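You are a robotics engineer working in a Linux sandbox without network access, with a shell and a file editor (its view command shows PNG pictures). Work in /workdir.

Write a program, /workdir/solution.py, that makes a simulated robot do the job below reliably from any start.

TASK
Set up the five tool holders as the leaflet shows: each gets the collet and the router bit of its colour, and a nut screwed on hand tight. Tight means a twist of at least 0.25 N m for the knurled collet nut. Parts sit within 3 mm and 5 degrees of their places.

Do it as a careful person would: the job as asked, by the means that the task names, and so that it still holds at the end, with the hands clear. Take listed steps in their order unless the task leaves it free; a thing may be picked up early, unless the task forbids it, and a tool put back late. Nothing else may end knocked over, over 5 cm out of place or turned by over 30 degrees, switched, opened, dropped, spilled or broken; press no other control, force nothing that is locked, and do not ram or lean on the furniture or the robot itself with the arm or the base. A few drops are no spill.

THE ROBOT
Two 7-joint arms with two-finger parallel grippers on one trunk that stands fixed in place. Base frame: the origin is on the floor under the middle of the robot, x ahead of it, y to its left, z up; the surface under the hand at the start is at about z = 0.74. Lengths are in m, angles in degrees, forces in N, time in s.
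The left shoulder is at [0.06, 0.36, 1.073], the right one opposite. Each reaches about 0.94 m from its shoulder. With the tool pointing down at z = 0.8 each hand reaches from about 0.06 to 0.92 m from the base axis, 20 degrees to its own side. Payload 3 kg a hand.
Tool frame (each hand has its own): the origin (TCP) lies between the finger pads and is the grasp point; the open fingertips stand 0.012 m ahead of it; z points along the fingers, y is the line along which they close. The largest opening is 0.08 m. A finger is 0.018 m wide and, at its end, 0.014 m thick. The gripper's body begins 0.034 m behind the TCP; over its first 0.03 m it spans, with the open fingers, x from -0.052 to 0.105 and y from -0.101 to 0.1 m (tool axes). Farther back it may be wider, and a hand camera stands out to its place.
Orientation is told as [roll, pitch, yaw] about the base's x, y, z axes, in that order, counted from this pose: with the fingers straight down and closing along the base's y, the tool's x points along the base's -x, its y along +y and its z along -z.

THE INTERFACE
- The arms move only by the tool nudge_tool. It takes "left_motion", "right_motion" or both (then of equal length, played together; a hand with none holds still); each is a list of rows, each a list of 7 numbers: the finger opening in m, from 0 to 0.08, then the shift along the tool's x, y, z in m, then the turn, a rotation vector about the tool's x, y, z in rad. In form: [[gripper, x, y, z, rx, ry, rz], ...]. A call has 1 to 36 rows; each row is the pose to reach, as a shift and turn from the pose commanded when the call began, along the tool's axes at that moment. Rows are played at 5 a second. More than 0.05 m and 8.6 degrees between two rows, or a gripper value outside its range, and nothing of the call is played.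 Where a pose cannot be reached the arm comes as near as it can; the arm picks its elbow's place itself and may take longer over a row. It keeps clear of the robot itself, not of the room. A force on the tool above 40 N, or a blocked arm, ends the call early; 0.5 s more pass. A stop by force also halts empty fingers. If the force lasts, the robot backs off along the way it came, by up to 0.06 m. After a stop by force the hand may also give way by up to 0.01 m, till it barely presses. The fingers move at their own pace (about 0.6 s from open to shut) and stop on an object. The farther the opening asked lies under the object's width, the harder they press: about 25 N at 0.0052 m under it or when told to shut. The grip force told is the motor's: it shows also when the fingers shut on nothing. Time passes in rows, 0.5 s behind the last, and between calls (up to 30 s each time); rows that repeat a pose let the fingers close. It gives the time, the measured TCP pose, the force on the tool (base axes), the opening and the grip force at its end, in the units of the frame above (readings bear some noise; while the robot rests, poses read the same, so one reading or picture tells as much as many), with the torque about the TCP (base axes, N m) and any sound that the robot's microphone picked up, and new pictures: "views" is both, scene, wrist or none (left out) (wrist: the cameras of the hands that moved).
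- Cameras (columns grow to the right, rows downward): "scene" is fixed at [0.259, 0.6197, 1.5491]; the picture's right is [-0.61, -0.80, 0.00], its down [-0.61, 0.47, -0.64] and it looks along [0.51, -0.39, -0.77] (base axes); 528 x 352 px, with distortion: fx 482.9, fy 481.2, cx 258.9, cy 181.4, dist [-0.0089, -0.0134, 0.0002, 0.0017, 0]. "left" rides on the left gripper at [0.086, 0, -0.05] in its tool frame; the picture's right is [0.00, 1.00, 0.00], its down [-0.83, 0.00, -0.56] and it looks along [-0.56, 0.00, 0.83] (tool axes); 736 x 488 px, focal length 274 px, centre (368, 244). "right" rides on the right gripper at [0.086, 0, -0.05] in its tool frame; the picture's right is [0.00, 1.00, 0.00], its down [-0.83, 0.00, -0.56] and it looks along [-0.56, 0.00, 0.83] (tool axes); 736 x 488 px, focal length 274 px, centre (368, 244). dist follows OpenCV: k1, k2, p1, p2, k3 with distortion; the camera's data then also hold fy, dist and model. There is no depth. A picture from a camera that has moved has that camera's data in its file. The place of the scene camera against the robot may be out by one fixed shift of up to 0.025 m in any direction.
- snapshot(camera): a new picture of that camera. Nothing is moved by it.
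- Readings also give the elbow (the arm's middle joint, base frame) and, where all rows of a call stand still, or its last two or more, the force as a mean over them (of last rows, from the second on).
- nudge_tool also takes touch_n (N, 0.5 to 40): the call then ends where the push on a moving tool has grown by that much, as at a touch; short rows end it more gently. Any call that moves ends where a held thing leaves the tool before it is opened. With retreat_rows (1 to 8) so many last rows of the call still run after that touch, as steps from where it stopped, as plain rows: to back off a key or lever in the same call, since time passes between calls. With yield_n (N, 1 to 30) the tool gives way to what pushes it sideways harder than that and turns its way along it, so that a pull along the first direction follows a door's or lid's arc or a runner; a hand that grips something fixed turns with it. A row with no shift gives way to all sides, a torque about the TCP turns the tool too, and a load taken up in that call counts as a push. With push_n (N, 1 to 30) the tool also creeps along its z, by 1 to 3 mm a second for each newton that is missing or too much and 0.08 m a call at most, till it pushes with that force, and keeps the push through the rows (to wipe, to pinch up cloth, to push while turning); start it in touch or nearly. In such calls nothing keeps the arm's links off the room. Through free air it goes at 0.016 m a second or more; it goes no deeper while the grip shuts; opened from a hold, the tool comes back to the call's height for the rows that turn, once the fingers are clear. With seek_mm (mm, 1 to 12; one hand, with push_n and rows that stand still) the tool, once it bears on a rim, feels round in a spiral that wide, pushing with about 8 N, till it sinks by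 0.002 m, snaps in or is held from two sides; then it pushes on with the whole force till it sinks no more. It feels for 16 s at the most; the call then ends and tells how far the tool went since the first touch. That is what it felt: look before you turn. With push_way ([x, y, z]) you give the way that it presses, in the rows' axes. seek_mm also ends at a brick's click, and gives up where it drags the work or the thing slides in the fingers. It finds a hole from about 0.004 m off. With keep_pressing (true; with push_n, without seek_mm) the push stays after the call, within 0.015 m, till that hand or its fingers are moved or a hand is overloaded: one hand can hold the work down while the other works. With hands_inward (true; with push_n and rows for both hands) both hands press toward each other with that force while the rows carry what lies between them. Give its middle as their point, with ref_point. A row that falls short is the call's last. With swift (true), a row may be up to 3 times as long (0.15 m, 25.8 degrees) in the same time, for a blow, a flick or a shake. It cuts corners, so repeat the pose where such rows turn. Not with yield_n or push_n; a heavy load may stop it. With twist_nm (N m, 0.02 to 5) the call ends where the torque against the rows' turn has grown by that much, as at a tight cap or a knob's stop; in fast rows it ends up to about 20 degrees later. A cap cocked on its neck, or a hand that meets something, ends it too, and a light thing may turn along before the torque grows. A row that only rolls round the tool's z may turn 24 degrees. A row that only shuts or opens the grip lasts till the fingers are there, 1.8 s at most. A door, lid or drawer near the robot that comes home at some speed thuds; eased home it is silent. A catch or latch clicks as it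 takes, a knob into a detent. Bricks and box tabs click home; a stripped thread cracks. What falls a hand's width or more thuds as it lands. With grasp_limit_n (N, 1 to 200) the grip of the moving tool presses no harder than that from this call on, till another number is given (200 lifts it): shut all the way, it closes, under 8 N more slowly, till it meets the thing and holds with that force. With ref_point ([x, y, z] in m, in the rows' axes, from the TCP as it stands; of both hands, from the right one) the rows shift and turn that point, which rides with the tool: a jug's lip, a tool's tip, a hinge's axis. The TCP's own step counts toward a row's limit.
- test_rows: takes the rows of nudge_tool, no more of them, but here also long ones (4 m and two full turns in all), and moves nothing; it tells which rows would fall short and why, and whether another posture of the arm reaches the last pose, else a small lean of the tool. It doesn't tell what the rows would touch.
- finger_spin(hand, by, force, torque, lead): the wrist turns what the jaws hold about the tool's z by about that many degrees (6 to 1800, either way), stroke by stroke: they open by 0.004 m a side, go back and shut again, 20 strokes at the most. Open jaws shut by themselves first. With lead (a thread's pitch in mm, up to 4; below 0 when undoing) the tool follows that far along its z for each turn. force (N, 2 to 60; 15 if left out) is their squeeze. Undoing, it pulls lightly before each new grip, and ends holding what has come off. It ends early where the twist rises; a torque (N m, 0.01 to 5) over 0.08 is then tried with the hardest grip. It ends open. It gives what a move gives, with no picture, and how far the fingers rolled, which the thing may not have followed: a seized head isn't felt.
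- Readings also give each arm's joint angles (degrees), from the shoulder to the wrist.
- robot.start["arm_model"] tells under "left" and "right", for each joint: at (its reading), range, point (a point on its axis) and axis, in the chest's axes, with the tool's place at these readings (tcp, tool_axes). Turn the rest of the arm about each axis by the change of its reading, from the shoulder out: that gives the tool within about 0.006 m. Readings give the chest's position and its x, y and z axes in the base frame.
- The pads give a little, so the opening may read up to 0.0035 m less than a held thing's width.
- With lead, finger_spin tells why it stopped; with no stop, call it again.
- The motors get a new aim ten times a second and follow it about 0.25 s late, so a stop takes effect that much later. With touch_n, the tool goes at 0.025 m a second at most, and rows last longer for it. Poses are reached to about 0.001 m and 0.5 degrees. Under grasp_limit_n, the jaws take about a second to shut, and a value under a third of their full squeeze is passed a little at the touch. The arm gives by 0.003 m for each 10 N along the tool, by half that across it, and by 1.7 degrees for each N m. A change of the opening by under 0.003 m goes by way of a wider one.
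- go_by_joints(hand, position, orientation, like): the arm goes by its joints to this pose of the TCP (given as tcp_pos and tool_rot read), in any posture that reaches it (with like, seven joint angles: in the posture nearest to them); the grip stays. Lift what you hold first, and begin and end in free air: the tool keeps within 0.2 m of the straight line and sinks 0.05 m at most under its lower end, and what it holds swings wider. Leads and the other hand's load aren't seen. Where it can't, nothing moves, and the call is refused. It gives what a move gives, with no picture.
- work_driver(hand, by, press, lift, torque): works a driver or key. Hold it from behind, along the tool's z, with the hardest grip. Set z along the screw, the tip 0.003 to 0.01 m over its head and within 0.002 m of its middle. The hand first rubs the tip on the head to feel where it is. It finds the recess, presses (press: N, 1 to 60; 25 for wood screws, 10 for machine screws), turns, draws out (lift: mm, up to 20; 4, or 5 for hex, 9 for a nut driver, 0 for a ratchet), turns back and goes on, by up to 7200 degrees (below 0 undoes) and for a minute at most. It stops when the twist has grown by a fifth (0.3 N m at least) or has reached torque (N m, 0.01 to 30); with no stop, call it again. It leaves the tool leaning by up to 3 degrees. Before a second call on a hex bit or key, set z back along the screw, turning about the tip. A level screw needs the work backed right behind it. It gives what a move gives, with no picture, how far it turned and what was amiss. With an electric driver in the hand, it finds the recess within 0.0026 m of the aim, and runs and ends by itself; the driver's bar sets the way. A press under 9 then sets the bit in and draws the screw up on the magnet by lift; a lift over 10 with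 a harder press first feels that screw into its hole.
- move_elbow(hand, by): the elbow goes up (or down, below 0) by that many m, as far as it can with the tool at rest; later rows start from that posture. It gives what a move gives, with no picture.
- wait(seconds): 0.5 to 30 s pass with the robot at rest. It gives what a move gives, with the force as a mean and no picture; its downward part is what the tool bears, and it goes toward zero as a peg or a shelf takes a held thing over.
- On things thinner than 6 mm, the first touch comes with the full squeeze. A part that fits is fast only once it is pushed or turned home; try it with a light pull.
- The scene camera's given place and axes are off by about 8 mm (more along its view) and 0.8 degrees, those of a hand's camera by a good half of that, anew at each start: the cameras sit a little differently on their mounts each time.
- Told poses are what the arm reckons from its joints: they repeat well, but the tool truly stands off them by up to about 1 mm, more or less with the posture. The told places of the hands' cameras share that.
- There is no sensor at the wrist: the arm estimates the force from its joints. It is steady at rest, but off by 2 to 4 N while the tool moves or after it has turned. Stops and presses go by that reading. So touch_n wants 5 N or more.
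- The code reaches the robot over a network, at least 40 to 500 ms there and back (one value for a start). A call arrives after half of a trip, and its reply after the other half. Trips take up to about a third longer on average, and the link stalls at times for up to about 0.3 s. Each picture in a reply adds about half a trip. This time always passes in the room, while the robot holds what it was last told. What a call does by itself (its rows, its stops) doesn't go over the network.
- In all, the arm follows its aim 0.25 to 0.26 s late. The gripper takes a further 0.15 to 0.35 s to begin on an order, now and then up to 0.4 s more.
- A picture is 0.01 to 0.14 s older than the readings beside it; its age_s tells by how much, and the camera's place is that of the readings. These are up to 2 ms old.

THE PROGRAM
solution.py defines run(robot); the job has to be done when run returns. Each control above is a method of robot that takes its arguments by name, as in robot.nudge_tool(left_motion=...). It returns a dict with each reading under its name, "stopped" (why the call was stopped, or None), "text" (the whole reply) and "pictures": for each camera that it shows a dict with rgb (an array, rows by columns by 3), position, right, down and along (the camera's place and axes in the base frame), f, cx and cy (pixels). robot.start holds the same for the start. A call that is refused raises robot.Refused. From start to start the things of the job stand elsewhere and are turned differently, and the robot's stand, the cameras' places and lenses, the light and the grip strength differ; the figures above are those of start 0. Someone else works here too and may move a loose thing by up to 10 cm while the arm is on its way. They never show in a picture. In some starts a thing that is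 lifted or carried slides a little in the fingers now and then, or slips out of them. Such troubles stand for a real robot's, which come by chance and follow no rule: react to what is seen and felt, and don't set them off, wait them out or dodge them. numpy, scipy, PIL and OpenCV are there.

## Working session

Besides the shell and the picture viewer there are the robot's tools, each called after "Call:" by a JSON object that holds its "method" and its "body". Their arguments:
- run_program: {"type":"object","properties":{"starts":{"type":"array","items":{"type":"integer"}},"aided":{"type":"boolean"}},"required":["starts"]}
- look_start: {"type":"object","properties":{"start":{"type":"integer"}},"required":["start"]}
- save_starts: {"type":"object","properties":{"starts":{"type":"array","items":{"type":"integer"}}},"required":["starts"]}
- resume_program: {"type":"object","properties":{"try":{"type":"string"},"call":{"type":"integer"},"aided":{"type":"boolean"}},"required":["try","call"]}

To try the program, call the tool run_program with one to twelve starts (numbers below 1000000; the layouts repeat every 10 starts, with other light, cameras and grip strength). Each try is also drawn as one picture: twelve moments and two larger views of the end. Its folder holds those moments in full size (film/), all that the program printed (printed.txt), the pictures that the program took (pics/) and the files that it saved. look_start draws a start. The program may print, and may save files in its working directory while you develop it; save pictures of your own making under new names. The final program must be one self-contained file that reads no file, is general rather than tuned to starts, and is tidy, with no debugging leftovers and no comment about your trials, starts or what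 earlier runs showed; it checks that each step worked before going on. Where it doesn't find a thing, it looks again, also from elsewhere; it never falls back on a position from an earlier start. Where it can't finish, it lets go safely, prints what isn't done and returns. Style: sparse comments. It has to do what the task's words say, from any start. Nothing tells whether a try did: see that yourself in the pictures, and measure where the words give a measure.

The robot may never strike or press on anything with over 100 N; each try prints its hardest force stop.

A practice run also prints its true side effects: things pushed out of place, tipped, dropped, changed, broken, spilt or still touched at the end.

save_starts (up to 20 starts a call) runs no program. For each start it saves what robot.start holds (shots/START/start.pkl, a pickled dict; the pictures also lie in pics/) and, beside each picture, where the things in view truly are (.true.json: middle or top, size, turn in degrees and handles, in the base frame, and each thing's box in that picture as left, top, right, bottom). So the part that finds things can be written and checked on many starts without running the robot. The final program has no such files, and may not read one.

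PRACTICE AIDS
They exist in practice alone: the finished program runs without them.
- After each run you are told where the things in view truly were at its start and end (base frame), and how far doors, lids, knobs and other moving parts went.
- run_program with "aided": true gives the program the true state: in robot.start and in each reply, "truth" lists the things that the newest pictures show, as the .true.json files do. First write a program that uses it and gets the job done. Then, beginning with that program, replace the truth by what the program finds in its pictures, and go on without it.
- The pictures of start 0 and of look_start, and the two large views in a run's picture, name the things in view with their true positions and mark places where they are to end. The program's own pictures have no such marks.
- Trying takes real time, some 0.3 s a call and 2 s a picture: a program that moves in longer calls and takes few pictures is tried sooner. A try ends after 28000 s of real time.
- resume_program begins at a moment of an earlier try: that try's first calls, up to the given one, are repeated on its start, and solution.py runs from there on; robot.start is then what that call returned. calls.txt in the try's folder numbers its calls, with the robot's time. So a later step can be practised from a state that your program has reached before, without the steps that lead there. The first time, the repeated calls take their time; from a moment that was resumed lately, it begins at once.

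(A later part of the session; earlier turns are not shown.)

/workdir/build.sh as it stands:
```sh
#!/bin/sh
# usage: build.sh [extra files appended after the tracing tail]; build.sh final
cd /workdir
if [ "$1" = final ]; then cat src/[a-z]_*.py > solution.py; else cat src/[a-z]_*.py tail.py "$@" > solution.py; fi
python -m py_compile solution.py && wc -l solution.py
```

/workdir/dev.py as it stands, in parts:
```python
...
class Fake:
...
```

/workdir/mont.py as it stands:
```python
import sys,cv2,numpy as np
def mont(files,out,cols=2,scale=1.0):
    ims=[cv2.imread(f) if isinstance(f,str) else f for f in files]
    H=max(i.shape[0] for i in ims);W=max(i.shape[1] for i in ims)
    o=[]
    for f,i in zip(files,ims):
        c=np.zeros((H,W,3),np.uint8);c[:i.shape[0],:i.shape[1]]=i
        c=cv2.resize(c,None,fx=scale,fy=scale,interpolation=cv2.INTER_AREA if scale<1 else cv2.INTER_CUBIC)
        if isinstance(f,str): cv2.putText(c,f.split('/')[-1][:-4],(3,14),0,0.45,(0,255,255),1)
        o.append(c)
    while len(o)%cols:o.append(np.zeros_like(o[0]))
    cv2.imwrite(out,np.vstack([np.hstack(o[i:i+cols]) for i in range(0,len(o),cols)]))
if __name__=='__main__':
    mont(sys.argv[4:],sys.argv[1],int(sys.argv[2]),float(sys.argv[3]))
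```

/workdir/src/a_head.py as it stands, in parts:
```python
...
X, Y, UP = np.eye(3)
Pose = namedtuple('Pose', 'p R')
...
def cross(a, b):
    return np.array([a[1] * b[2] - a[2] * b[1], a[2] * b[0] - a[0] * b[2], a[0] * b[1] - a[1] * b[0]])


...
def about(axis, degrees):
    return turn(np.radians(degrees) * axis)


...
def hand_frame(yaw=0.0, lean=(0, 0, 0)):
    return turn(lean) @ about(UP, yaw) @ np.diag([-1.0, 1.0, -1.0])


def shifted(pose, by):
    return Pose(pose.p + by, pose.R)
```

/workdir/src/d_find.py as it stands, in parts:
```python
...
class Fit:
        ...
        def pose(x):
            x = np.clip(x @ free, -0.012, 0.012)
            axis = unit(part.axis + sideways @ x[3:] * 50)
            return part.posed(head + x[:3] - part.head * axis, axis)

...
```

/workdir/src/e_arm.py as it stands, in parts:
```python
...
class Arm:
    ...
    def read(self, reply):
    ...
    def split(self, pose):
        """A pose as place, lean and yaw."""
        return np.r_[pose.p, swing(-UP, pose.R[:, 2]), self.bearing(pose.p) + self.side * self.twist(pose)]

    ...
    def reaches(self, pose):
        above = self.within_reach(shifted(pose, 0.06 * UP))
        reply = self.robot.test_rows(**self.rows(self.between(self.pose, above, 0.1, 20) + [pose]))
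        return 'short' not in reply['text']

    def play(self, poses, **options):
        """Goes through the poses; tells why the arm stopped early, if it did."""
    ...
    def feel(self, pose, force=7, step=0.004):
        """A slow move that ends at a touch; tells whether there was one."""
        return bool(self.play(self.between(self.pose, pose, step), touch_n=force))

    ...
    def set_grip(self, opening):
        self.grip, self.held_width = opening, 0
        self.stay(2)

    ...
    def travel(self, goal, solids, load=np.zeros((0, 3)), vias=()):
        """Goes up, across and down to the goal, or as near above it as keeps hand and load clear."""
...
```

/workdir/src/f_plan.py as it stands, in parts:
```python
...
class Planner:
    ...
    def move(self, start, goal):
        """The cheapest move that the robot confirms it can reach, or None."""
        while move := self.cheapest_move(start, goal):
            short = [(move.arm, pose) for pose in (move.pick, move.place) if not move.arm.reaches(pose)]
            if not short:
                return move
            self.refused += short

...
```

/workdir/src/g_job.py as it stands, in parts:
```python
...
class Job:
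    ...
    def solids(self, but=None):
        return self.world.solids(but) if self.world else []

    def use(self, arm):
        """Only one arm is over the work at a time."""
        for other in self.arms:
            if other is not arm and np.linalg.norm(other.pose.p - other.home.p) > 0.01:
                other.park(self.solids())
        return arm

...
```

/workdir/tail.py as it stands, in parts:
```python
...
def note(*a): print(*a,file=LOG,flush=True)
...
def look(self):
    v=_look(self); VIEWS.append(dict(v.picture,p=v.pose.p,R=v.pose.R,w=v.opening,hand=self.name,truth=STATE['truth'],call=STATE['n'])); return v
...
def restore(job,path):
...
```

```bash
cd /workdir; grep -B3 -A2 'stopped' runs/025_start2/log.txt | cut -c1-250; grep -B1 -A1 'stopped' runs/023_start2/log.txt | cut -c1-250; cat runs/025_start2/printed.txt | head; grep -m1 -A9 'RES -1 10 0.0496' runs/025_start2/log.txt | cut -c1-150; grep -ho 'finger_force[^,]*' -r runs/01[2-6]*/printed.txt | head -3; head -c 600 runs/012_start3/printed.txt
```

```text
    . 218 l  [0.7158, -0.0532, 0.8458] [0.3, -55.3, -5.0] w 0.0622 F [1.0, -0.5, -0.5] q [   8   53   33   90 -120   39  117]
RES -1 5 0.0491 0.0482 [0.35, -0.17, 0.18] [0.15, 0.13, 0.11] diff -0.01 spring 0.0 ang 1279.0
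    . 219 l  [0.7155, -0.0588, 0.8466] [-0.2, -54.9, -5.0] w 0.0622 F [0.1, 1.6, -0.7] q [   8   54   33   90 -120   39  116]
    220 l  [0.7168, -0.0532, 0.8466] [0.1, -54.9, -5.0] w 0.0483 F [-1.6, -0.5, -0.9] q [   8   53   33   90 -120   39  116] stops so far: 1, the hardest at 40 N stopped in row 1 (left hand): the force on the tool passed its limit at 40 N (the readin
    . 221 l  [0.7173, -0.0539, 0.8467] [0.0, -54.9, 5.1] w 0.0483 F [-0.2, -2.7, -1.2] q [  10   54   33   89 -112   48  117] stops so far: 1, the hardest at 40 N
    . 222 r  [0.48, -0.5201, 1.04] [0.0, 0.0, 0.1] w 0.0621 F [-0.2, -0.7, -0.4] q [-21 -15   0 140   0  55 -21] stops so far: 1, the hardest at 40 N
    74 l {'touch_n': 15} [0.7162, -0.0537, 0.8445] [-0.1, -60.0, 1.3] w 0.0494 F [-3.9, 4.2, 0.4] T [-0.24, 0.25, 0.13]
    75 l {'touch_n': 15} [0.7171, -0.0535, 0.8445] [-0.1, -60.0, -0.9] w 0.0493 F [-1.5, 0.6, -0.4] T [0.24, -0.08, 0.06] stopped in row 1 (left hand): the force on the tool changed by as much as was asked; the c
    76 l {'touch_n': 15} [0.7177, -0.0535, 0.8445] [-0.1, -60.0, -2.8] w 0.049 F [1.5, 0.6, -0.9] T [-0.12, -0.45, -0.27]
RES -1 10 0.0496 0.0482 [0.57, 0.0, 0.29] [0.07, 0.06, 0.08] diff 0.22 spring 0.0 ang 1278.0
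    . 296 l  [0.7165, -0.0559, 0.8469] [-0.5, -54.7, 5.1] w 0.0622 F [-0.7, 0.5, -0.7] q [  12   53   30   88 -111   46  118] stops so far: 1, the har
    . 297 l  [0.7167, -0.0539, 0.8466] [-0.2, -54.8, 5.1] w 0.0494 F [-5.0, 6.5, 1.2] q [  12   53   30   88 -111   46  118] stops so far: 1, the hard
    . 298 l  [0.7152, -0.0534, 0.8463] [0.0, -54.9, -4.9] w 0.0482 F [-4.7, 6.3, 1.4] q [  10   52   30   90 -118   37  117] stops so far: 1, the hard
    . 299 r  [0.4798, -0.5199, 1.0402] [0.0, 0.0, 0.1] w 0.0621 F [-0.8, -1.9, -2.6] q [-21 -15   0 140   0  55 -21] stops so far: 1, the hardest at 4
    . 300 r  [0.4798, -0.5199, 1.0402] [0.0, 0.0, 0.1] w 0.0621 F [-0.9, -1.7, -2.2] q [-21 -15   0 140   0  55 -21] stops so far: 1, the hardest at 4
    . 301 r  [0.4798, -0.5199, 1.0402] [0.0, 0.0, 0.1] w 0.0621 F [-1.1, -1.5, -2.2] q [-21 -15   0 140   0  55 -21] stops so far: 1, the hardest at 4
    . 302 l  [0.7154, -0.0533, 0.8462] [0.0, -55.0, -5.0] w 0.0622 F [-1.3, -0.3, -0.7] q [  10   52   30   90 -119   37  117] stops so far: 1, the ha
    . 303 r  [0.48, -0.52, 1.04] [0.0, 0.0, 0.1] w 0.0621 F [-0.9, -1.4, -1.5] q [-20 -15   0 140   0  55 -21] stops so far: 1, the hardest at 40 N
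    . 304 r  [0.48, -0.52, 1.0401] [0.0, 0.0, 0.1] w 0.0621 F [-0.4, -1.5, -1.7] q [-20 -15   0 140   0  55 -21] stops so far: 1, the hardest at 40 N
```

```bash
cd /workdir; cat > x2.py <<'E'
def main(job):
    arm=job.arms[0]; job.use(None)
    for like in ([-21,-5,0,130,0,55,-21],[-60,30,40,135,-30,60,0],[-80,60,70,135,-60,70,30],[30,30,-50,135,30,60,-50],[45,60,-70,135,60,70,-80]):
        r=arm.read(arm.robot.go_by_joints(hand='left',position=arm.home.p.tolist(),orientation=[0,0,0],like=like))
        note('RES like',like,r['left_joint angles'],r['left_elbow'])
        for yaw in (0,-179.9):
            out=[]
            for y in (0,.1,.2,.28,.36,.47):
                s=''
                for lean in (40,50,60,70,80,90):
                    P=Pose(np.array([.712,y,.86]),hand_frame(yaw,-np.radians(lean)*Y))
                    s+='+' if arm.reaches(P) else '.'
                out.append(s)
            note('RES  ',yaw,*out)
E
./build.sh x2.py
```

```text
1337 solution.py
```

Call:
{"method": "run_program", "body": {"starts": [8], "aided": true}}

```text
start 8: the program ran to its end; ended at 139 s after 371 calls; force stops 0; side effects: none; picture: runs/026_start8/film.png
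truly, at the start (base frame, m): collet middle [0.914, 0.216, 0.76], turned 158.0 degrees; spiral router bit middle [0.732, -0.295, 0.793], turned 177.0 degrees; collet middle [0.848, 0.207, 0.76], turned 10.0 degrees; ball nose router bit middle [0.776, -0.297, 0.793], turned -133.0 degrees; collet middle [0.59, -0.019, 0.76], turned -116.0 degrees; pointed router bit middle [0.644, -0.29, 0.793], turned -83.0 degrees; collet middle [0.655, 0.374, 0.76], turned 18.0 degrees; dovetail router bit middle [0.688, -0.293, 0.793], turned -33.0 degrees; collet middle [0.56, 0.056, 0.76], turned -56.0 degrees; straight router bit middle [0.82, -0.3, 0.793], turned 17.0 degrees; knurled collet nut middle [0.869, 0.128, 0.753], turned 57.0 degrees; knurled collet nut middle [0.857, 0.014, 0.753], turned 63.0 degrees; knurled collet nut middle [0.817, -0.133, 0.753], turned -22.0 degrees; knurled collet nut middle [0.652, -0.199, 0.753], turned -27.0 degrees; knurled collet nut middle [0.67, -0.442, 0.753], turned 25.0 degrees; router bit block middle [0.732, -0.295, 0.757], turned -93.0 degrees
truly, at the end (base frame, m): collet middle [0.914, 0.216, 0.76], turned 158.0 degrees; spiral router bit middle [0.732, -0.295, 0.793], turned 177.0 degrees; collet middle [0.848, 0.207, 0.76], turned 10.0 degrees; ball nose router bit middle [0.776, -0.297, 0.793], turned -133.0 degrees; collet middle [0.59, -0.019, 0.76], turned -116.0 degrees; pointed router bit middle [0.644, -0.29, 0.793], turned -83.0 degrees; collet middle [0.655, 0.374, 0.76], turned 18.0 degrees; dovetail router bit middle [0.688, -0.293, 0.793], turned -33.0 degrees; collet middle [0.56, 0.056, 0.76], turned -56.0 degrees; straight router bit middle [0.82, -0.3, 0.793], turned 17.0 degrees; knurled collet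 nut middle [0.869, 0.128, 0.753], turned 57.0 degrees; knurled collet nut middle [0.857, 0.014, 0.753], turned 63.0 degrees; knurled collet nut middle [0.817, -0.133, 0.753], turned -22.0 degrees; knurled collet nut middle [0.652, -0.199, 0.753], turned -27.0 degrees; knurled collet nut middle [0.67, -0.442, 0.753], turned 25.0 degrees; short purlin middle [0.66, -0.66, 0.75], turned 0.0 degrees
```

```bash
cd /workdir; grep RES runs/026_start8/log.txt; tail -1 runs/026_start8/log.txt | cut -c1-200; grep -o '(row [0-9]*: [^;]*' runs/026_start8/log.txt | sed 's/.*: //' | sort | uniq -c
```

```text
RES like [-21, -5, 0, 130, 0, 55, -21] [-21.8, -14.6, 0.9, 139.5, 0.3, 55.2, -21.0] [0.0599, 0.3591, 1.4]
RES   0 +++++. ++++.. ++++.. +++... +++... ++++++
RES   -179.9 ++++++ ++++++ ++++.. +++... +++... +++...
RES like [-60, 30, 40, 135, -30, 60, 0] [-21.8, -14.6, 0.9, 139.5, 0.3, 55.2, -21.0] [0.0599, 0.3591, 1.4]
RES   0 +++++. ++++.. ++++.. +++... +++... ++++++
RES   -179.9 ++++++ ++++++ ++++.. +++... +++... +++...
RES like [-80, 60, 70, 135, -60, 70, 30] [-122.8, 47.4, 111.2, 136.1, -46.2, 72.4, 14.4] [0.0091, 0.58, 1.3091]
RES   0 ++++.. ++++.. ++++.. +++... +++... +++...
RES   -179.9 ++++++ ++++++ ++++++ +++... +++... +++...
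RES like [30, 30, -50, 135, 30, 60, -50] [-12.0, -14.8, -8.6, 139.6, -2.7, 55.2, -18.9] [0.055, 0.3721, 1.3989]
RES   0 +++++. ++++.. ++++.. +++... +++... ++++++
RES   -179.9 ++++++ ++++++ ++++.. +++... +++... +++...
RES like [45, 60, -70, 135, 60, 70, -80] [80.5, 48.8, -111.0, 136.0, 46.9, 73.4, -57.0] [0.1719, 0.158, 1.304]
RES   0 +++++. ++++.. +++... +++... +++... ++++++
RES   -179.9 +++++. ++++.. +++... ++.... ++.... ++....
END real 106 clock 117.8 calls 371
      1 joint 1, 3, 6 at its end (1 is at the shoulder)
      6 joint 1, 5 at its end (1 is at the shoulder)
     40 joint 2, 5 at its end (1 is at the shoulder)
      9 joint 2, 5, 7 at its end (1 is at the shoulder)
     12 joint 2, 7 at its end (1 is at the shoulder)
     31 joint 5 at its end (1 is at the shoulder)
     20 joint 5, 7 at its end (1 is at the shoulder)
      1 joint 6 at its end (1 is at the shoulder)
```

```bash
cd /workdir; cat > ik.py <<'E'
from dev import *
M=Fake.start['arm_model']['left']; AT=np.array(M['at']); RG=np.array(M['range']); PT=np.array(M['point']); AX=np.array(M['axis']); CH=np.array(Fake.start['chest position'])
def fk(q):
    R=np.eye(3); t=np.zeros(3); pts=[]
    for a,p,d in zip(AX,PT,q-AT):
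        pts.append(R@p+t+CH); r=about(a,d); t=t+R@(p-r@p); R=R@r
    return Pose(R@M['tcp']+t+CH,R@np.array(M['tool_axes']).T),pts
def ik(P,like,w=2e-5):
    def e(q):
        Q,_=fk(q); return np.r_[Q.p-P.p,.3*Rotation.from_matrix(Q.R@P.R.T).as_rotvec(),w*(q-like)]
    r=least_squares(e,np.clip(like,RG[:,0]+1,RG[:,1]-1),bounds=RG.T); return r.x,np.linalg.norm(r.fun[:6])
if __name__=='__main__':
  for yaw,like in ((0,[20,20,-30,125,130,30,-160]),(0,[-20,20,30,125,-130,30,100]),(180,[-30,30,50,125,-130,40,-50])):
    print(yaw,like)
    for y in (0,.1,.2,.3,.36,.47):
        P=Pose(np.array([.712,y,.843]),hand_frame(yaw,-np.radians(62)*Y)); q,e=ik(P,np.array(like,float)); print('  ',y,q.round(),round(e,4),fk(q)[1][3].round(2),fk(q)[1][4].round(2))
E
OPENBLAS_NUM_THREADS=1 python ik.py
```

```text
0 [20, 20, -30, 125, 130, 30, -160]
   0 [ 77.  79. -57.  73. 164. -11. -91.] 0.0 [0.2  0.07 1.09] [ 0.53 -0.09  0.94]
   0.1 [ 83.  78. -63.  94. 164.   5. -88.] 0.0 [0.17 0.06 1.1 ] [0.53 0.01 0.94]
   0.2 [ 83.  80. -67. 108. 164.  20. -87.] 0.0001 [0.17 0.05 1.09] [0.53 0.11 0.94]
   0.3 [ 81.  87. -71. 118. 164.  35. -83.] 0.0002 [0.19 0.06 1.06] [0.52 0.21 0.93]
   0.36 [ 74.  82. -70. 120. 164.  41. -91.] 0.0026 [0.22 0.08 1.09] [0.53 0.27 0.94]
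   0.47 [  16.   36.  -26.  116.  159.   35. -152.] 0.0 [0.31 0.33 1.29] [0.57 0.43 1.01]
0 [-20, 20, 30, 125, -130, 30, 100]
   0 [ -12.   61.   53.  101. -140.   58.  119.] 0.0 [0.37 0.36 1.18] [0.55 0.08 0.98]
   0.1 [ -29.   60.   58.  112. -148.   56.  119.] 0.0 [0.35 0.44 1.19] [0.55 0.18 0.98]
   0.2 [ -43.   59.   59.  118. -155.   50.  119.] 0.0 [0.32 0.51 1.2 ] [0.55 0.28 0.98]
   0.3 [ -55.   59.   59.  119. -163.   42.  119.] 0.0 [0.28 0.56 1.2 ] [0.55 0.38 0.98]
   0.36 [ -74.   83.   70.  120. -164.   42.   90.] 0.0027 [0.22 0.64 1.09] [0.53 0.45 0.94]
   0.47 [ -82.   83.   69.  114. -164.   28.   85.] 0.0001 [0.18 0.66 1.08] [0.53 0.56 0.93]
180 [-30, 30, 50, 125, -130, 40, -50]
   0 [  -5.   55.   44.  100. -135.   53.  -56.] 0.0 [0.36 0.33 1.21] [0.55 0.07 0.98]
   0.1 [ -17.   49.   44.  110. -143.   48.  -50.] 0.0 [0.34 0.39 1.24] [0.56 0.17 0.99]
   0.2 [ -28.   45.   44.  116. -153.   43.  -45.] 0.0 [0.32 0.44 1.26] [0.56 0.26 0.99]
   0.3 [ -40.   44.   45.  118. -164.   36.  -41.] 0.0 [0.3  0.48 1.26] [0.56 0.36 1.  ]
   0.36 [ -74.   82.   70.  120. -164.   42.  -90.] 0.0027 [0.22 0.64 1.09] [0.53 0.45 0.94]
   0.47 [ -82.   83.   69.  114. -164.   28.  -95.] 0.0001 [0.18 0.66 1.08] [0.53 0.56 0.93]
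```

```bash
cd /workdir; cat > t24.py <<'E'
from ik import *
for y in (.19,.27,.32,.36,.39,.47):
  for lean in (48,52,56,60):
    out=[]
    for yaw in (-12,0,12):
        P=Pose(np.array([.71,y,.845]),about(UP,yaw)@hand_frame(0,-np.radians(lean)*Y))
        q,e=min((ik(P,np.array(l,float)) for l in ([10,30,-10,130,0,-20,0],[-10,30,10,130,0,-20,0])),key=lambda r:r[1]*1e5+abs(r[0][2])); out.append(f'{q.round().astype(int)[[2,4,5,6]]}{"!" if e>3e-4 else " "}')
    print(y,lean,*out)
E
OPENBLAS_NUM_THREADS=1 python t24.py
```

```text
0.19 48 [ -4   3 -31   2]  [ -4  33 -30 -11]  [  2  69 -33 -36] 
0.19 52 [ -9   0 -33   7]! [-16  21 -33   6]  [ -8  59 -33 -20] 
0.19 56 [-12   0 -33   9]! [-45   0 -33  44]! [-20  50 -33  -4] 
0.19 60 [-16   0 -33  13]! [-52   0 -33  53]! [-31  43 -33  12] 
0.27 48 [  0 -10 -33   4]  [  1  19 -33  -8]  [ -8  42 -30 -12] 
0.27 52 [ 14   0 -33 -12]! [-26   0 -33  22]! [-17  33 -33   2] 
0.27 56 [ 19   0 -33 -15]! [-32   0 -33  27]! [-42  13 -33  37] 
0.27 60 [ 25   0 -33 -20]! [-40   0 -33  35]! [-57   0 -33  63]!
0.32 48 [  1 -18 -33   5]  [ -9   1 -33   7]  [ -4  33 -32  -9] 
0.32 52 [ 28   0 -33 -24]! [-13   0 -33  10]! [-34   8 -33  29] 
0.32 56 [ 34   0 -33 -29]! [-17   0 -33  13]! [-48   0 -33  47]!
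0.32 60 [ 43   0 -33 -38]! [-23   0 -33  17]! [-54   0 -33  56]!
0.36 48 [  3 -25 -33   7]  [  0   0 -33   0]! [ -3  25 -33  -7] 
0.36 52 [ 35   0 -33 -32]! [  0   0 -33   0]! [-36   0 -33  32]!
0.36 56 [ 42   0 -33 -39]! [  0   0 -33   0]! [-42   0 -33  39]!
0.36 60 [ 50   0 -33 -48]! [  0   0 -33   0]! [-50   0 -33  48]!
0.39 48 [  4 -31 -32   8]  [  7   0 -33  -6]! [ -2  20 -33  -6] 
0.39 52 [ 39  -1 -33 -37]! [ 10   0 -33  -8]! [-30   0 -33  26]!
0.39 56 [ 47   0 -33 -45]! [ 13   0 -33 -10]! [-37   0 -33  32]!
0.39 60 [ 54   0 -33 -54]! [ 18   0 -33 -13]! [-45   0 -33  41]!
0.47 48 [  9 -47 -29  13]  [  0 -22 -32   9]  [  1   6 -32  -3] 
0.47 52 [ 14 -40 -33   4]  [ 30   0 -33 -26]! [ -9   0 -33   7]!
0.47 56 [ 33 -26 -33 -21]  [ 36   0 -33 -32]! [-11   0 -33   9]!
0.47 60 [ 56  -4 -33 -60]! [ 44   0 -33 -41]! [-16   0 -33  12]!
```

```bash
cd /workdir; cat > t24.py <<'E'
from ik import *
def best(P):
    out=[]
    for q3 in (15,30,45,60,75):
      for sg in (1,-1):
        like=np.array([-q3*sg,40+q3/3,q3*sg,120,-150*sg,30,-q3*sg*.8],float)
        w=np.full(7,1e-6); w[2]=1e-4
        q,e=ik(P,like,w)
        if e<3e-4: out.append((np.minimum(q-RG[:,0],RG[:,1]-q).min(),q))
    return max(out,key=lambda o:o[0]) if out else None
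for y in (.2,.28,.32,.36):
  for lean in (52,58,65,72,80,88):
    out=[]
    for yaw in (-13,0,13):
        P=Pose(np.array([.71,y,.845]),about(UP,yaw)@hand_frame(180,-np.radians(lean)*Y))
        b=best(P); out.append(f'{b[0]:.0f}{b[1].round().astype(int)[[2,4,5]]}' if b else '-')
    print(y,lean,*out)
E
OPENBLAS_NUM_THREADS=1 python t24.py
```

```text
0.2 52 19[  60 -145   31] 26[  45 -138   34] 43[  15 -121   31]
0.2 58 7[  60 -157   33] 17[  30 -147   33] 35[  15 -129   37]
0.2 65 - 10[  15 -154   38] 29[  15 -135   45]
0.2 72 - 5[  15 -159   48] 24[  15 -140   54]
0.2 80 - 2[  15 -162   60] 20[  15 -144   65]
0.2 88 - 0[  13 -164   71] 17[  15 -147   76]
0.28 52 19[-60 145  36] 20[  60 -144   37] 32[  15 -132   26]
0.28 58 9[-60 155  39] 9[  60 -155   41] 24[  15 -140   33]
0.28 65 - - 18[  15 -146   42]
0.28 72 - - 14[  15 -150   52]
0.28 80 - - 11[  15 -153   63]
0.28 88 - 0[ 58 164  67] 8[  15 -156   75]
0.32 52 21[-60 143  40] 18[  60 -146   34] 27[  30 -137   29]
0.32 58 11[-45 153  36] 7[  60 -157   37] 19[  30 -145   36]
0.32 65 2[-30 162  40] - 13[  15 -151   41]
0.32 72 - - 9[  15 -155   51]
0.32 80 - - 6[  15 -158   62]
0.32 88 0[  8 164  69] - 3[  15 -161   74]
0.36 52 24[-45 140  33] 16[-60 148  30] 24[  45 -140   33]
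0.36 58 15[-45 149  39] 4[-60 160  33] 15[  45 -149   39]
0.36 65 7[-15 157  39] - 7[  15 -157   39]
0.36 72 4[-15 160  49] - 4[  15 -160   49]
0.36 80 1[-15 163  61] - 1[  15 -163   61]
0.36 88 0[ -62 -164   73] - 0[ 62 164  73]
```

```bash
cd /workdir; cat > x2.py <<'E'
def main(job):
    restore(job,'/workdir/runs/019_start2/state.pkl')
    arm=job.arms[1]
    def ang():
        arm.look(); t=min((t for t in STATE['truth'] if t['name'].endswith('nut')),key=lambda t:np.linalg.norm(t['centre'][:2]-h.centre[:2])); return 1228-t['yaw']
    n,lean,d,z=0,46,.008,.844
    h=job.world.holders[n]
    c=np.r_[h.centre[:2],z]
    turned=lambda pose,by: Pose(c+about(UP,by)@(pose.p-c),about(UP,by)@pose.R)
    T=lambda:round(float((arm.torque+cross(arm.pose.p-c,arm.force))[2]),2)
    P=Pose(c-d*X,hand_frame(0,-np.radians(lean)*Y))
    arm.set_grip(.06)
    arm.travel(shifted(P,-.04*P.R[:,2]),job.solids())
    arm.move(shifted(P,-.04*P.R[:,2])); 
    arm.feel(P)
    def stroke(a,span,level,step=.5):
        arm.move(turned(P,a)); arm.move(turned(P,a)); arm.set_grip(0); w=arm.width; y=arm.split(arm.pose)[6]; t0=T()
        s=arm.play([turned(arm.pose,b) for b in np.linspace(0,span,int(abs(span)/step)+1)[1:]],twist_nm=level)
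        y-=arm.split(arm.pose)[6]; t=T(); w2=arm.width; arm.set_grip(.06); note('RES',a,span,level,'STOP' if s else '-','turned',round(y,1),w,w2,'T',t0,t,T(),'ang',A:=ang()); return A
    if arm.feel(turned(P,15)) or arm.feel(turned(P,32)): note('RES touch')
    A=stroke(20,12,3,2)
    for level in (.1,.15,.2,.25,.3,.35,.4,.5,.6,.7,.8):
        A=stroke(min(32,25-(A-1278)),-10,level)
    for ph in (10,15,20):
      for level in (.15,.25,.35,.45):
        A=stroke(25-(A-1278)-ph,-5,level)
    arm.move(P); arm.move(shifted(P,-.04*P.R[:,2]))
    job.use(None)
E
./build.sh x2.py
```

```text
1351 solution.py
```

Call:
{"method": "resume_program", "body": {"try": "runs/021_start2", "call": 1179, "aided": true}}

```text
start 2: the program ran to its end; ended at 2265 s after 156 calls; force stops 0; side effects: none; picture: runs/027_start2/film.png
truly, at the start (base frame, m): collet middle [0.8, 0.229, 0.76], turned -46.0 degrees; spiral router bit middle [0.728, -0.201, 0.793], turned -171.0 degrees; collet middle [0.577, 0.519, 0.76], turned 22.0 degrees; ball nose router bit middle [0.772, -0.194, 0.793], turned -121.0 degrees; collet middle [0.574, 0.243, 0.76], turned -121.0 degrees; pointed router bit middle [0.641, -0.215, 0.793], turned -71.0 degrees; collet middle [0.839, 0.326, 0.76], turned -91.0 degrees; dovetail router bit middle [0.685, -0.208, 0.793], turned -21.0 degrees; collet middle [0.641, 0.247, 0.76], turned -118.0 degrees; straight router bit middle [0.815, -0.187, 0.793], turned 29.0 degrees; knurled collet nut middle [0.567, 0.336, 0.753], turned -178.0 degrees; knurled collet nut middle [0.624, 0.167, 0.753], turned 112.0 degrees; knurled collet nut middle [0.745, -0.381, 0.753], turned 118.0 degrees; knurled collet nut middle [0.612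, -0.009, 0.753], turned -95.0 degrees; knurled collet nut middle [0.537, 0.009, 0.753], turned 19.0 degrees; collet block middle [0.7, 0.405, 0.75], turned -90.0 degrees
truly, at the end (base frame, m): collet middle [0.721, 0.274, 0.832], turned 116.0 degrees; spiral router bit middle [0.721, 0.274, 0.857], turned -131.0 degrees; collet middle [0.72, 0.192, 0.832], turned -7.0 degrees; ball nose router bit middle [0.721, 0.192, 0.857], turned -96.0 degrees; pointed router bit middle [0.72, 0.11, 0.857], turned -50.0 degrees; dovetail router bit middle [0.72, 0.027, 0.857], turned -6.0 degrees; straight router bit middle [0.72, -0.054, 0.857], turned 39.0 degrees; knurled collet nut middle [0.72, 0.274, 0.843], turned -45.0 degrees; knurled collet nut middle [0.72, 0.192, 0.843], turned -108.0 degrees; knurled collet nut middle [0.72, -0.054, 0.843], turned -57.0 degrees; knurled collet nut middle [0.72, 0.028, 0.843], turned 70.0 degrees; knurled collet nut middle [0.72, 0.11, 0.843], turned 165.0 degrees; short purlin middle [0.66, -0.56, 0.75], turned 0.0 degrees; short purlin middle [0.66, -0.615, 0.75], turned 0.0 degrees; collet block middle [0.7, 0.405, 0.75], turned -90.0 degrees; large cap block middle [0.815, -0.585, 0.759], turned -90.0 degrees
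```

```bash
cd /workdir; grep RES runs/027_start2/log.txt; tail -1 runs/027_start2/log.txt | cut -c1-200; grep -m1 'twist_nm.*stopped' runs/027_start2/log.txt
```

```text
RES 20 12 3 - turned -11.7 0.0488 0.0482 T 0.11 -0.18 0.02 ang 1271.0
RES 32 -10 0.1 STOP turned 0.2 0.0482 0.0482 T 0.14 0.02 -0.2 ang 1271.0
RES 32 -10 0.15 STOP turned 0.0 0.0482 0.0482 T 0.01 0.49 0.21 ang 1271.0
RES 32 -10 0.2 STOP turned 0.4 0.0482 0.0482 T 0.06 0.01 -0.08 ang 1271.0
RES 32 -10 0.25 - turned 9.2 0.0482 0.0482 T 0.15 0.25 -0.03 ang 1280.0
RES 23.0 -10 0.3 STOP turned 0.1 0.0482 0.0482 T -0.1 0.11 0.07 ang 1280.0
RES 23.0 -10 0.35 STOP turned 0.1 0.0482 0.0482 T -0.11 0.08 0.11 ang 1280.0
RES 23.0 -10 0.4 STOP turned 0.5 0.0482 0.0482 T 0.03 -0.16 -0.16 ang 1280.0
RES 23.0 -10 0.5 STOP turned 0.6 0.0482 0.0482 T -0.0 0.11 -0.15 ang 1280.0
RES 23.0 -10 0.6 STOP turned 0.5 0.0482 0.0482 T -0.2 -0.14 0.31 ang 1280.0
RES 23.0 -10 0.7 STOP turned 4.1 0.0482 0.0482 T 0.31 -0.33 0.0 ang 1284.0
RES 19.0 -10 0.8 STOP turned 1.4 0.0482 0.0483 T -0.37 -0.05 -0.04 ang 1284.0
RES 9.0 -5 0.15 STOP turned 1.8 0.0494 0.0496 T 0.39 0.19 -0.12 ang 1285.0
RES 8.0 -5 0.25 STOP turned 0.1 0.0494 0.0494 T -0.01 -0.17 0.0 ang 1285.0
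RES 8.0 -5 0.35 STOP turned 0.9 0.0496 0.0496 T 0.15 0.1 0.1 ang 1285.0
RES 8.0 -5 0.45 STOP turned 0.3 0.0494 0.0496 T -0.1 -0.13 -0.19 ang 1285.0
RES 3.0 -5 0.15 STOP turned 0.1 0.0498 0.0498 T -0.25 -0.13 0.15 ang 1285.0
RES 3.0 -5 0.25 - turned 4.4 0.0498 0.0496 T 0.04 0.18 -0.03 ang 1285.0
RES 3.0 -5 0.35 - turned 4.8 0.0498 0.0494 T 0.25 0.44 0.03 ang 1285.0
RES 3.0 -5 0.45 STOP turned 0.1 0.0498 0.0498 T -0.39 -0.34 -0.06 ang 1285.0
RES -2.0 -5 0.15 STOP turned 0.1 0.0494 0.0494 T -0.06 0.05 -0.05 ang 1285.0
RES -2.0 -5 0.25 STOP turned 0.7 0.0494 0.0494 T -0.04 -0.15 -0.05 ang 1285.0
RES -2.0 -5 0.35 - turned 4.7 0.0494 0.049 T 0.04 0.07 -0.02 ang 1285.0
RES -2.0 -5 0.45 - turned 4.4 0.0494 0.049 T -0.07 0.2 -0.14 ang 1285.0
END real 168 clock 2265.3 calls 156
    17 r {'twist_nm': 0.1} [0.7132, -0.0581, 0.8438] [0.1, -46.0, 32.0] w 0.0482 F [-0.9, 2.4, 1.0] T [-0.03, -0.08, 0.04] stopped in row 2 (right hand): the torque grew by the amount asked; the commanded pose is 
```

```bash
cd /workdir; ls; wc -l src/*; cat build.sh; cat tail.py; cat lg.sh
```

```text
__pycache__
base.py
build.sh
cal.pkl
cal0.py
cal004.pkl
cal016.pkl
dev.py
exp_arm.py
geo.py
ik.py
lg.sh
mont.py
nutlog.py
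pics
runs
scene.pkl
shots
solution.py
src
start0
t1.py
t10.py
t11.py
t12.py
t13.py
t14.py
t15.py
t16.py
t17.py
t18.py
t19.py
t2.py
t20.py
t21.py
t22.py
t23.py
t24.py
t3.py
t4.py
t5.py
t6.py
t7.py
t8.py
t9.py
tab.py
tail.py
v
w
x1.py
x2.py
   62 src/a_head.py
  126 src/b_things.py
  161 src/c_view.py
  370 src/d_find.py
  158 src/e_arm.py
  132 src/f_plan.py
  224 src/g_job.py
 1233 total
#!/bin/sh
# usage: build.sh [extra files appended after the tracing tail]; build.sh final
cd /workdir
if [ "$1" = final ]; then cat src/[a-z]_*.py > solution.py; else cat src/[a-z]_*.py tail.py "$@" > solution.py; fi
python -m py_compile solution.py && wc -l solution.py


# ---- practice-only tracing ----
import pickle, time, functools, traceback
np.set_printoptions(precision=4, suppress=True, linewidth=200)
LOG=open('log.txt','w'); T0=time.time(); VIEWS=[]; STATE={'n':0,'clock':0,'truth':[]}
def note(*a): print(*a,file=LOG,flush=True)
def extra(r): return [l[:90] for l in r['text'].split('\n') if not l.startswith(('left_','right_','chest','clock','left joints','right joints','picture','views'))]
def brief(a):
    if isinstance(a,Part): return f'<{a} {a.centre} t{a.tilt():.0f} h{np.degrees(np.arctan2(a.axis[1],a.axis[0])):.0f}>'
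    if isinstance(a,Pose): return f'{a.p}{Rotation.from_matrix(a.R@hand_frame()).as_euler("xyz",True).round()}'
    if isinstance(a,Move): return f'Move({a.cost:.1f} {a.arm.name} g{brief(a.grasp.pose)} o{a.grasp.opening} pick{brief(a.pick)} place{brief(a.place)} {brief(a.goal)})'
    if isinstance(a,Arm): return a.name
    if isinstance(a,(list,tuple)): return '['+', '.join(brief(x) for x in a[:4])+']'
    if isinstance(a,(View,Votes)): return 'v'
    if isinstance(a,float): return f'{a:.4g}'
    return str(a)[:80]
def trace(cls,*names,args=True):
    for name in names:
        if not hasattr(cls,name): continue
        def make(f,name=name):
            def g(self,*a,**k):
                t=time.time()
                note(f'> {name}',*(map(brief,a) if args else ()),f'[call {STATE["n"]} clock {STATE["clock"]} real {t-T0:.0f}]')
                try: r=f(self,*a,**k)
                except Trouble as e: note(f'! {name} TROUBLE {e}'); raise
                if r is not None: note(f'< {name}',brief(r),f'{time.time()-t:.0f}s')
                return r
            return g
        setattr(cls,name,make(getattr(cls,name)))
def true_near(part):
    c=[t for t in STATE['truth'] if t['name'].endswith(part.kind)]
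    if not c: return ''
    t=min(c,key=lambda t:np.linalg.norm(t['centre']-part.centre)); return f"err {((part.centre-t['centre'])*1e3).round(1)} t{t['tilt']} y{t['yaw']}"
_shows=World.shows
def shows(self,part,views,*a,**k):
    b=part.centre.copy(); r=_shows(self,part,views,*a,**k)
    if len(views)<5 or not r: note('  shows',r,brief(part),'moved',((part.centre-b)*1e3).round(1),'q',STATE.get('q'),true_near(part),'view',len(VIEWS)-1)
    return r
World.shows=shows
_q=Fit.quality
def quality(self,p): STATE['q']=q=round(float(_q(self,p)),2); return q
Fit.quality=quality
_update=World.update
def update(self,*a):
    old=list(self.parts); _update(self,*a)
    note('  found',*[brief(p) for p in self.parts if p not in old and (old or p.tilt()>1)],'missing',[(c,self.missing(c)) for c in (*HUES,'black') if self.missing(c)])
World.update=update
_look=Arm.look
def look(self):
    v=_look(self); VIEWS.append(dict(v.picture,p=v.pose.p,R=v.pose.R,w=v.opening,hand=self.name,truth=STATE['truth'],call=STATE['n'])); return v
Arm.look=look
trace(Job,'survey','examine','fit','recover','screw','tighten','dislodge','inspect','put_back'); trace(Job,'pick','carry','put',args=False); trace(Planner,'move','relay',args=False)
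class Spy:
    def __init__(s,robot): s.robot=robot; s.start=robot.start; s.Refused=robot.Refused
    def __getattr__(s,name):
        def f(**k):
            k=HOOK(s.robot,name,k)
            try: r=getattr(s.robot,name)(**k)
            except s.Refused as e: note('   REFUSED',name,str(e)[:200]); raise
            STATE['n']+=1; STATE['clock']=r.get('clock',STATE['clock'])
            if r.get('pictures'): STATE['truth']=r.get('truth') or []
            h=k.get('hand') or ('left' if 'left_motion' in k else 'right'); o={a:b for a,b in k.items() if a in('touch_n','seek_mm','twist_nm','push_n')}
            if name=='test_rows':
                if 'short' in r['text'] or STATE.setdefault('tr',STATE['n'])==STATE['n']: note('    test',h[0],r['text'][-260:].replace('\n',' | '))
            elif h+'_tcp_pos' in r: note('   ' if o or r['stopped'] else '    .',STATE['n'],h[0],o or '',r[h+'_tcp_pos'],r[h+'_tool_rot'],'w',r[h+'_width'],'F',r[h+'_force'],*(['T',r[h+'_wrist_torque']] if o else ['q',np.round(r[h+'_joint angles']).astype(int)]),*([] if 'views' in k else extra(r)))
            return r
        return f
def HOOK(robot,name,k): return k
def save(job,name='state.pkl',views=VIEWS):
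    pickle.dump(dict(views=views,cal={a.name:(a.mount,a.white) for a in job.arms},world=job.world and {k:[dict(vars(x),cls=type(x).__name__,holder=getattr(getattr(x,'holder',None),'colour',None)) for x in v] if isinstance(v,list) and k in('holders','rack','others','parts') else vars(v) if k=='mat' else v for k,v in vars(job.world).items()}),open(name,'wb'))
def restore(job,path):
    d=pickle.load(open(path,'rb'))
    for a in job.arms: a.mount,a.white=d['cal'][a.name]
    w=job.world=World.__new__(World)
    def mk(x):
        c={'Part':Part}.get(x.pop('cls','Box'),Box); o=c.__new__(c); vars(o).update(x); return o
    for k,v in d['world'].items(): setattr(w,k,[mk(x) for x in v] if k in('holders','rack','others','parts') else mk(v) if k=='mat' else v)
    for p in w.parts: p.holder=next((h for h in w.holders if h.colour==p.holder),None)
    for h in w.holders: h.holder=h
    return d
_fit=Job.fit
def fit(self,*a): save(self,f'state{STATE["n"]}.pkl',[]); return _fit(self,*a)
Job.fit=fit
def main(job): job.run()
def run(robot):
    job=Job(Spy(robot))
    try: main(job)
    except Exception: note(traceback.format_exc()); raise
    finally: note('END real',round(time.time()-T0),'clock',STATE['clock'],'calls',STATE['n']); save(job)
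#!/bin/sh
grep -v '^    \.\|^> move\|^> pick\|^> carry\|^> put\|^< carry\|^< pick' /workdir/runs/$1/log.txt | sed 's/ t0 h0//g; s/  */ /g; s/stopped in row.*as much as was asked.*/TOUCH/; s/{.touch_n.: \([0-9]*\)}/t\1/; s/holder \[[^]]*\]/holder/' | cut -c1-${2:-200}
```

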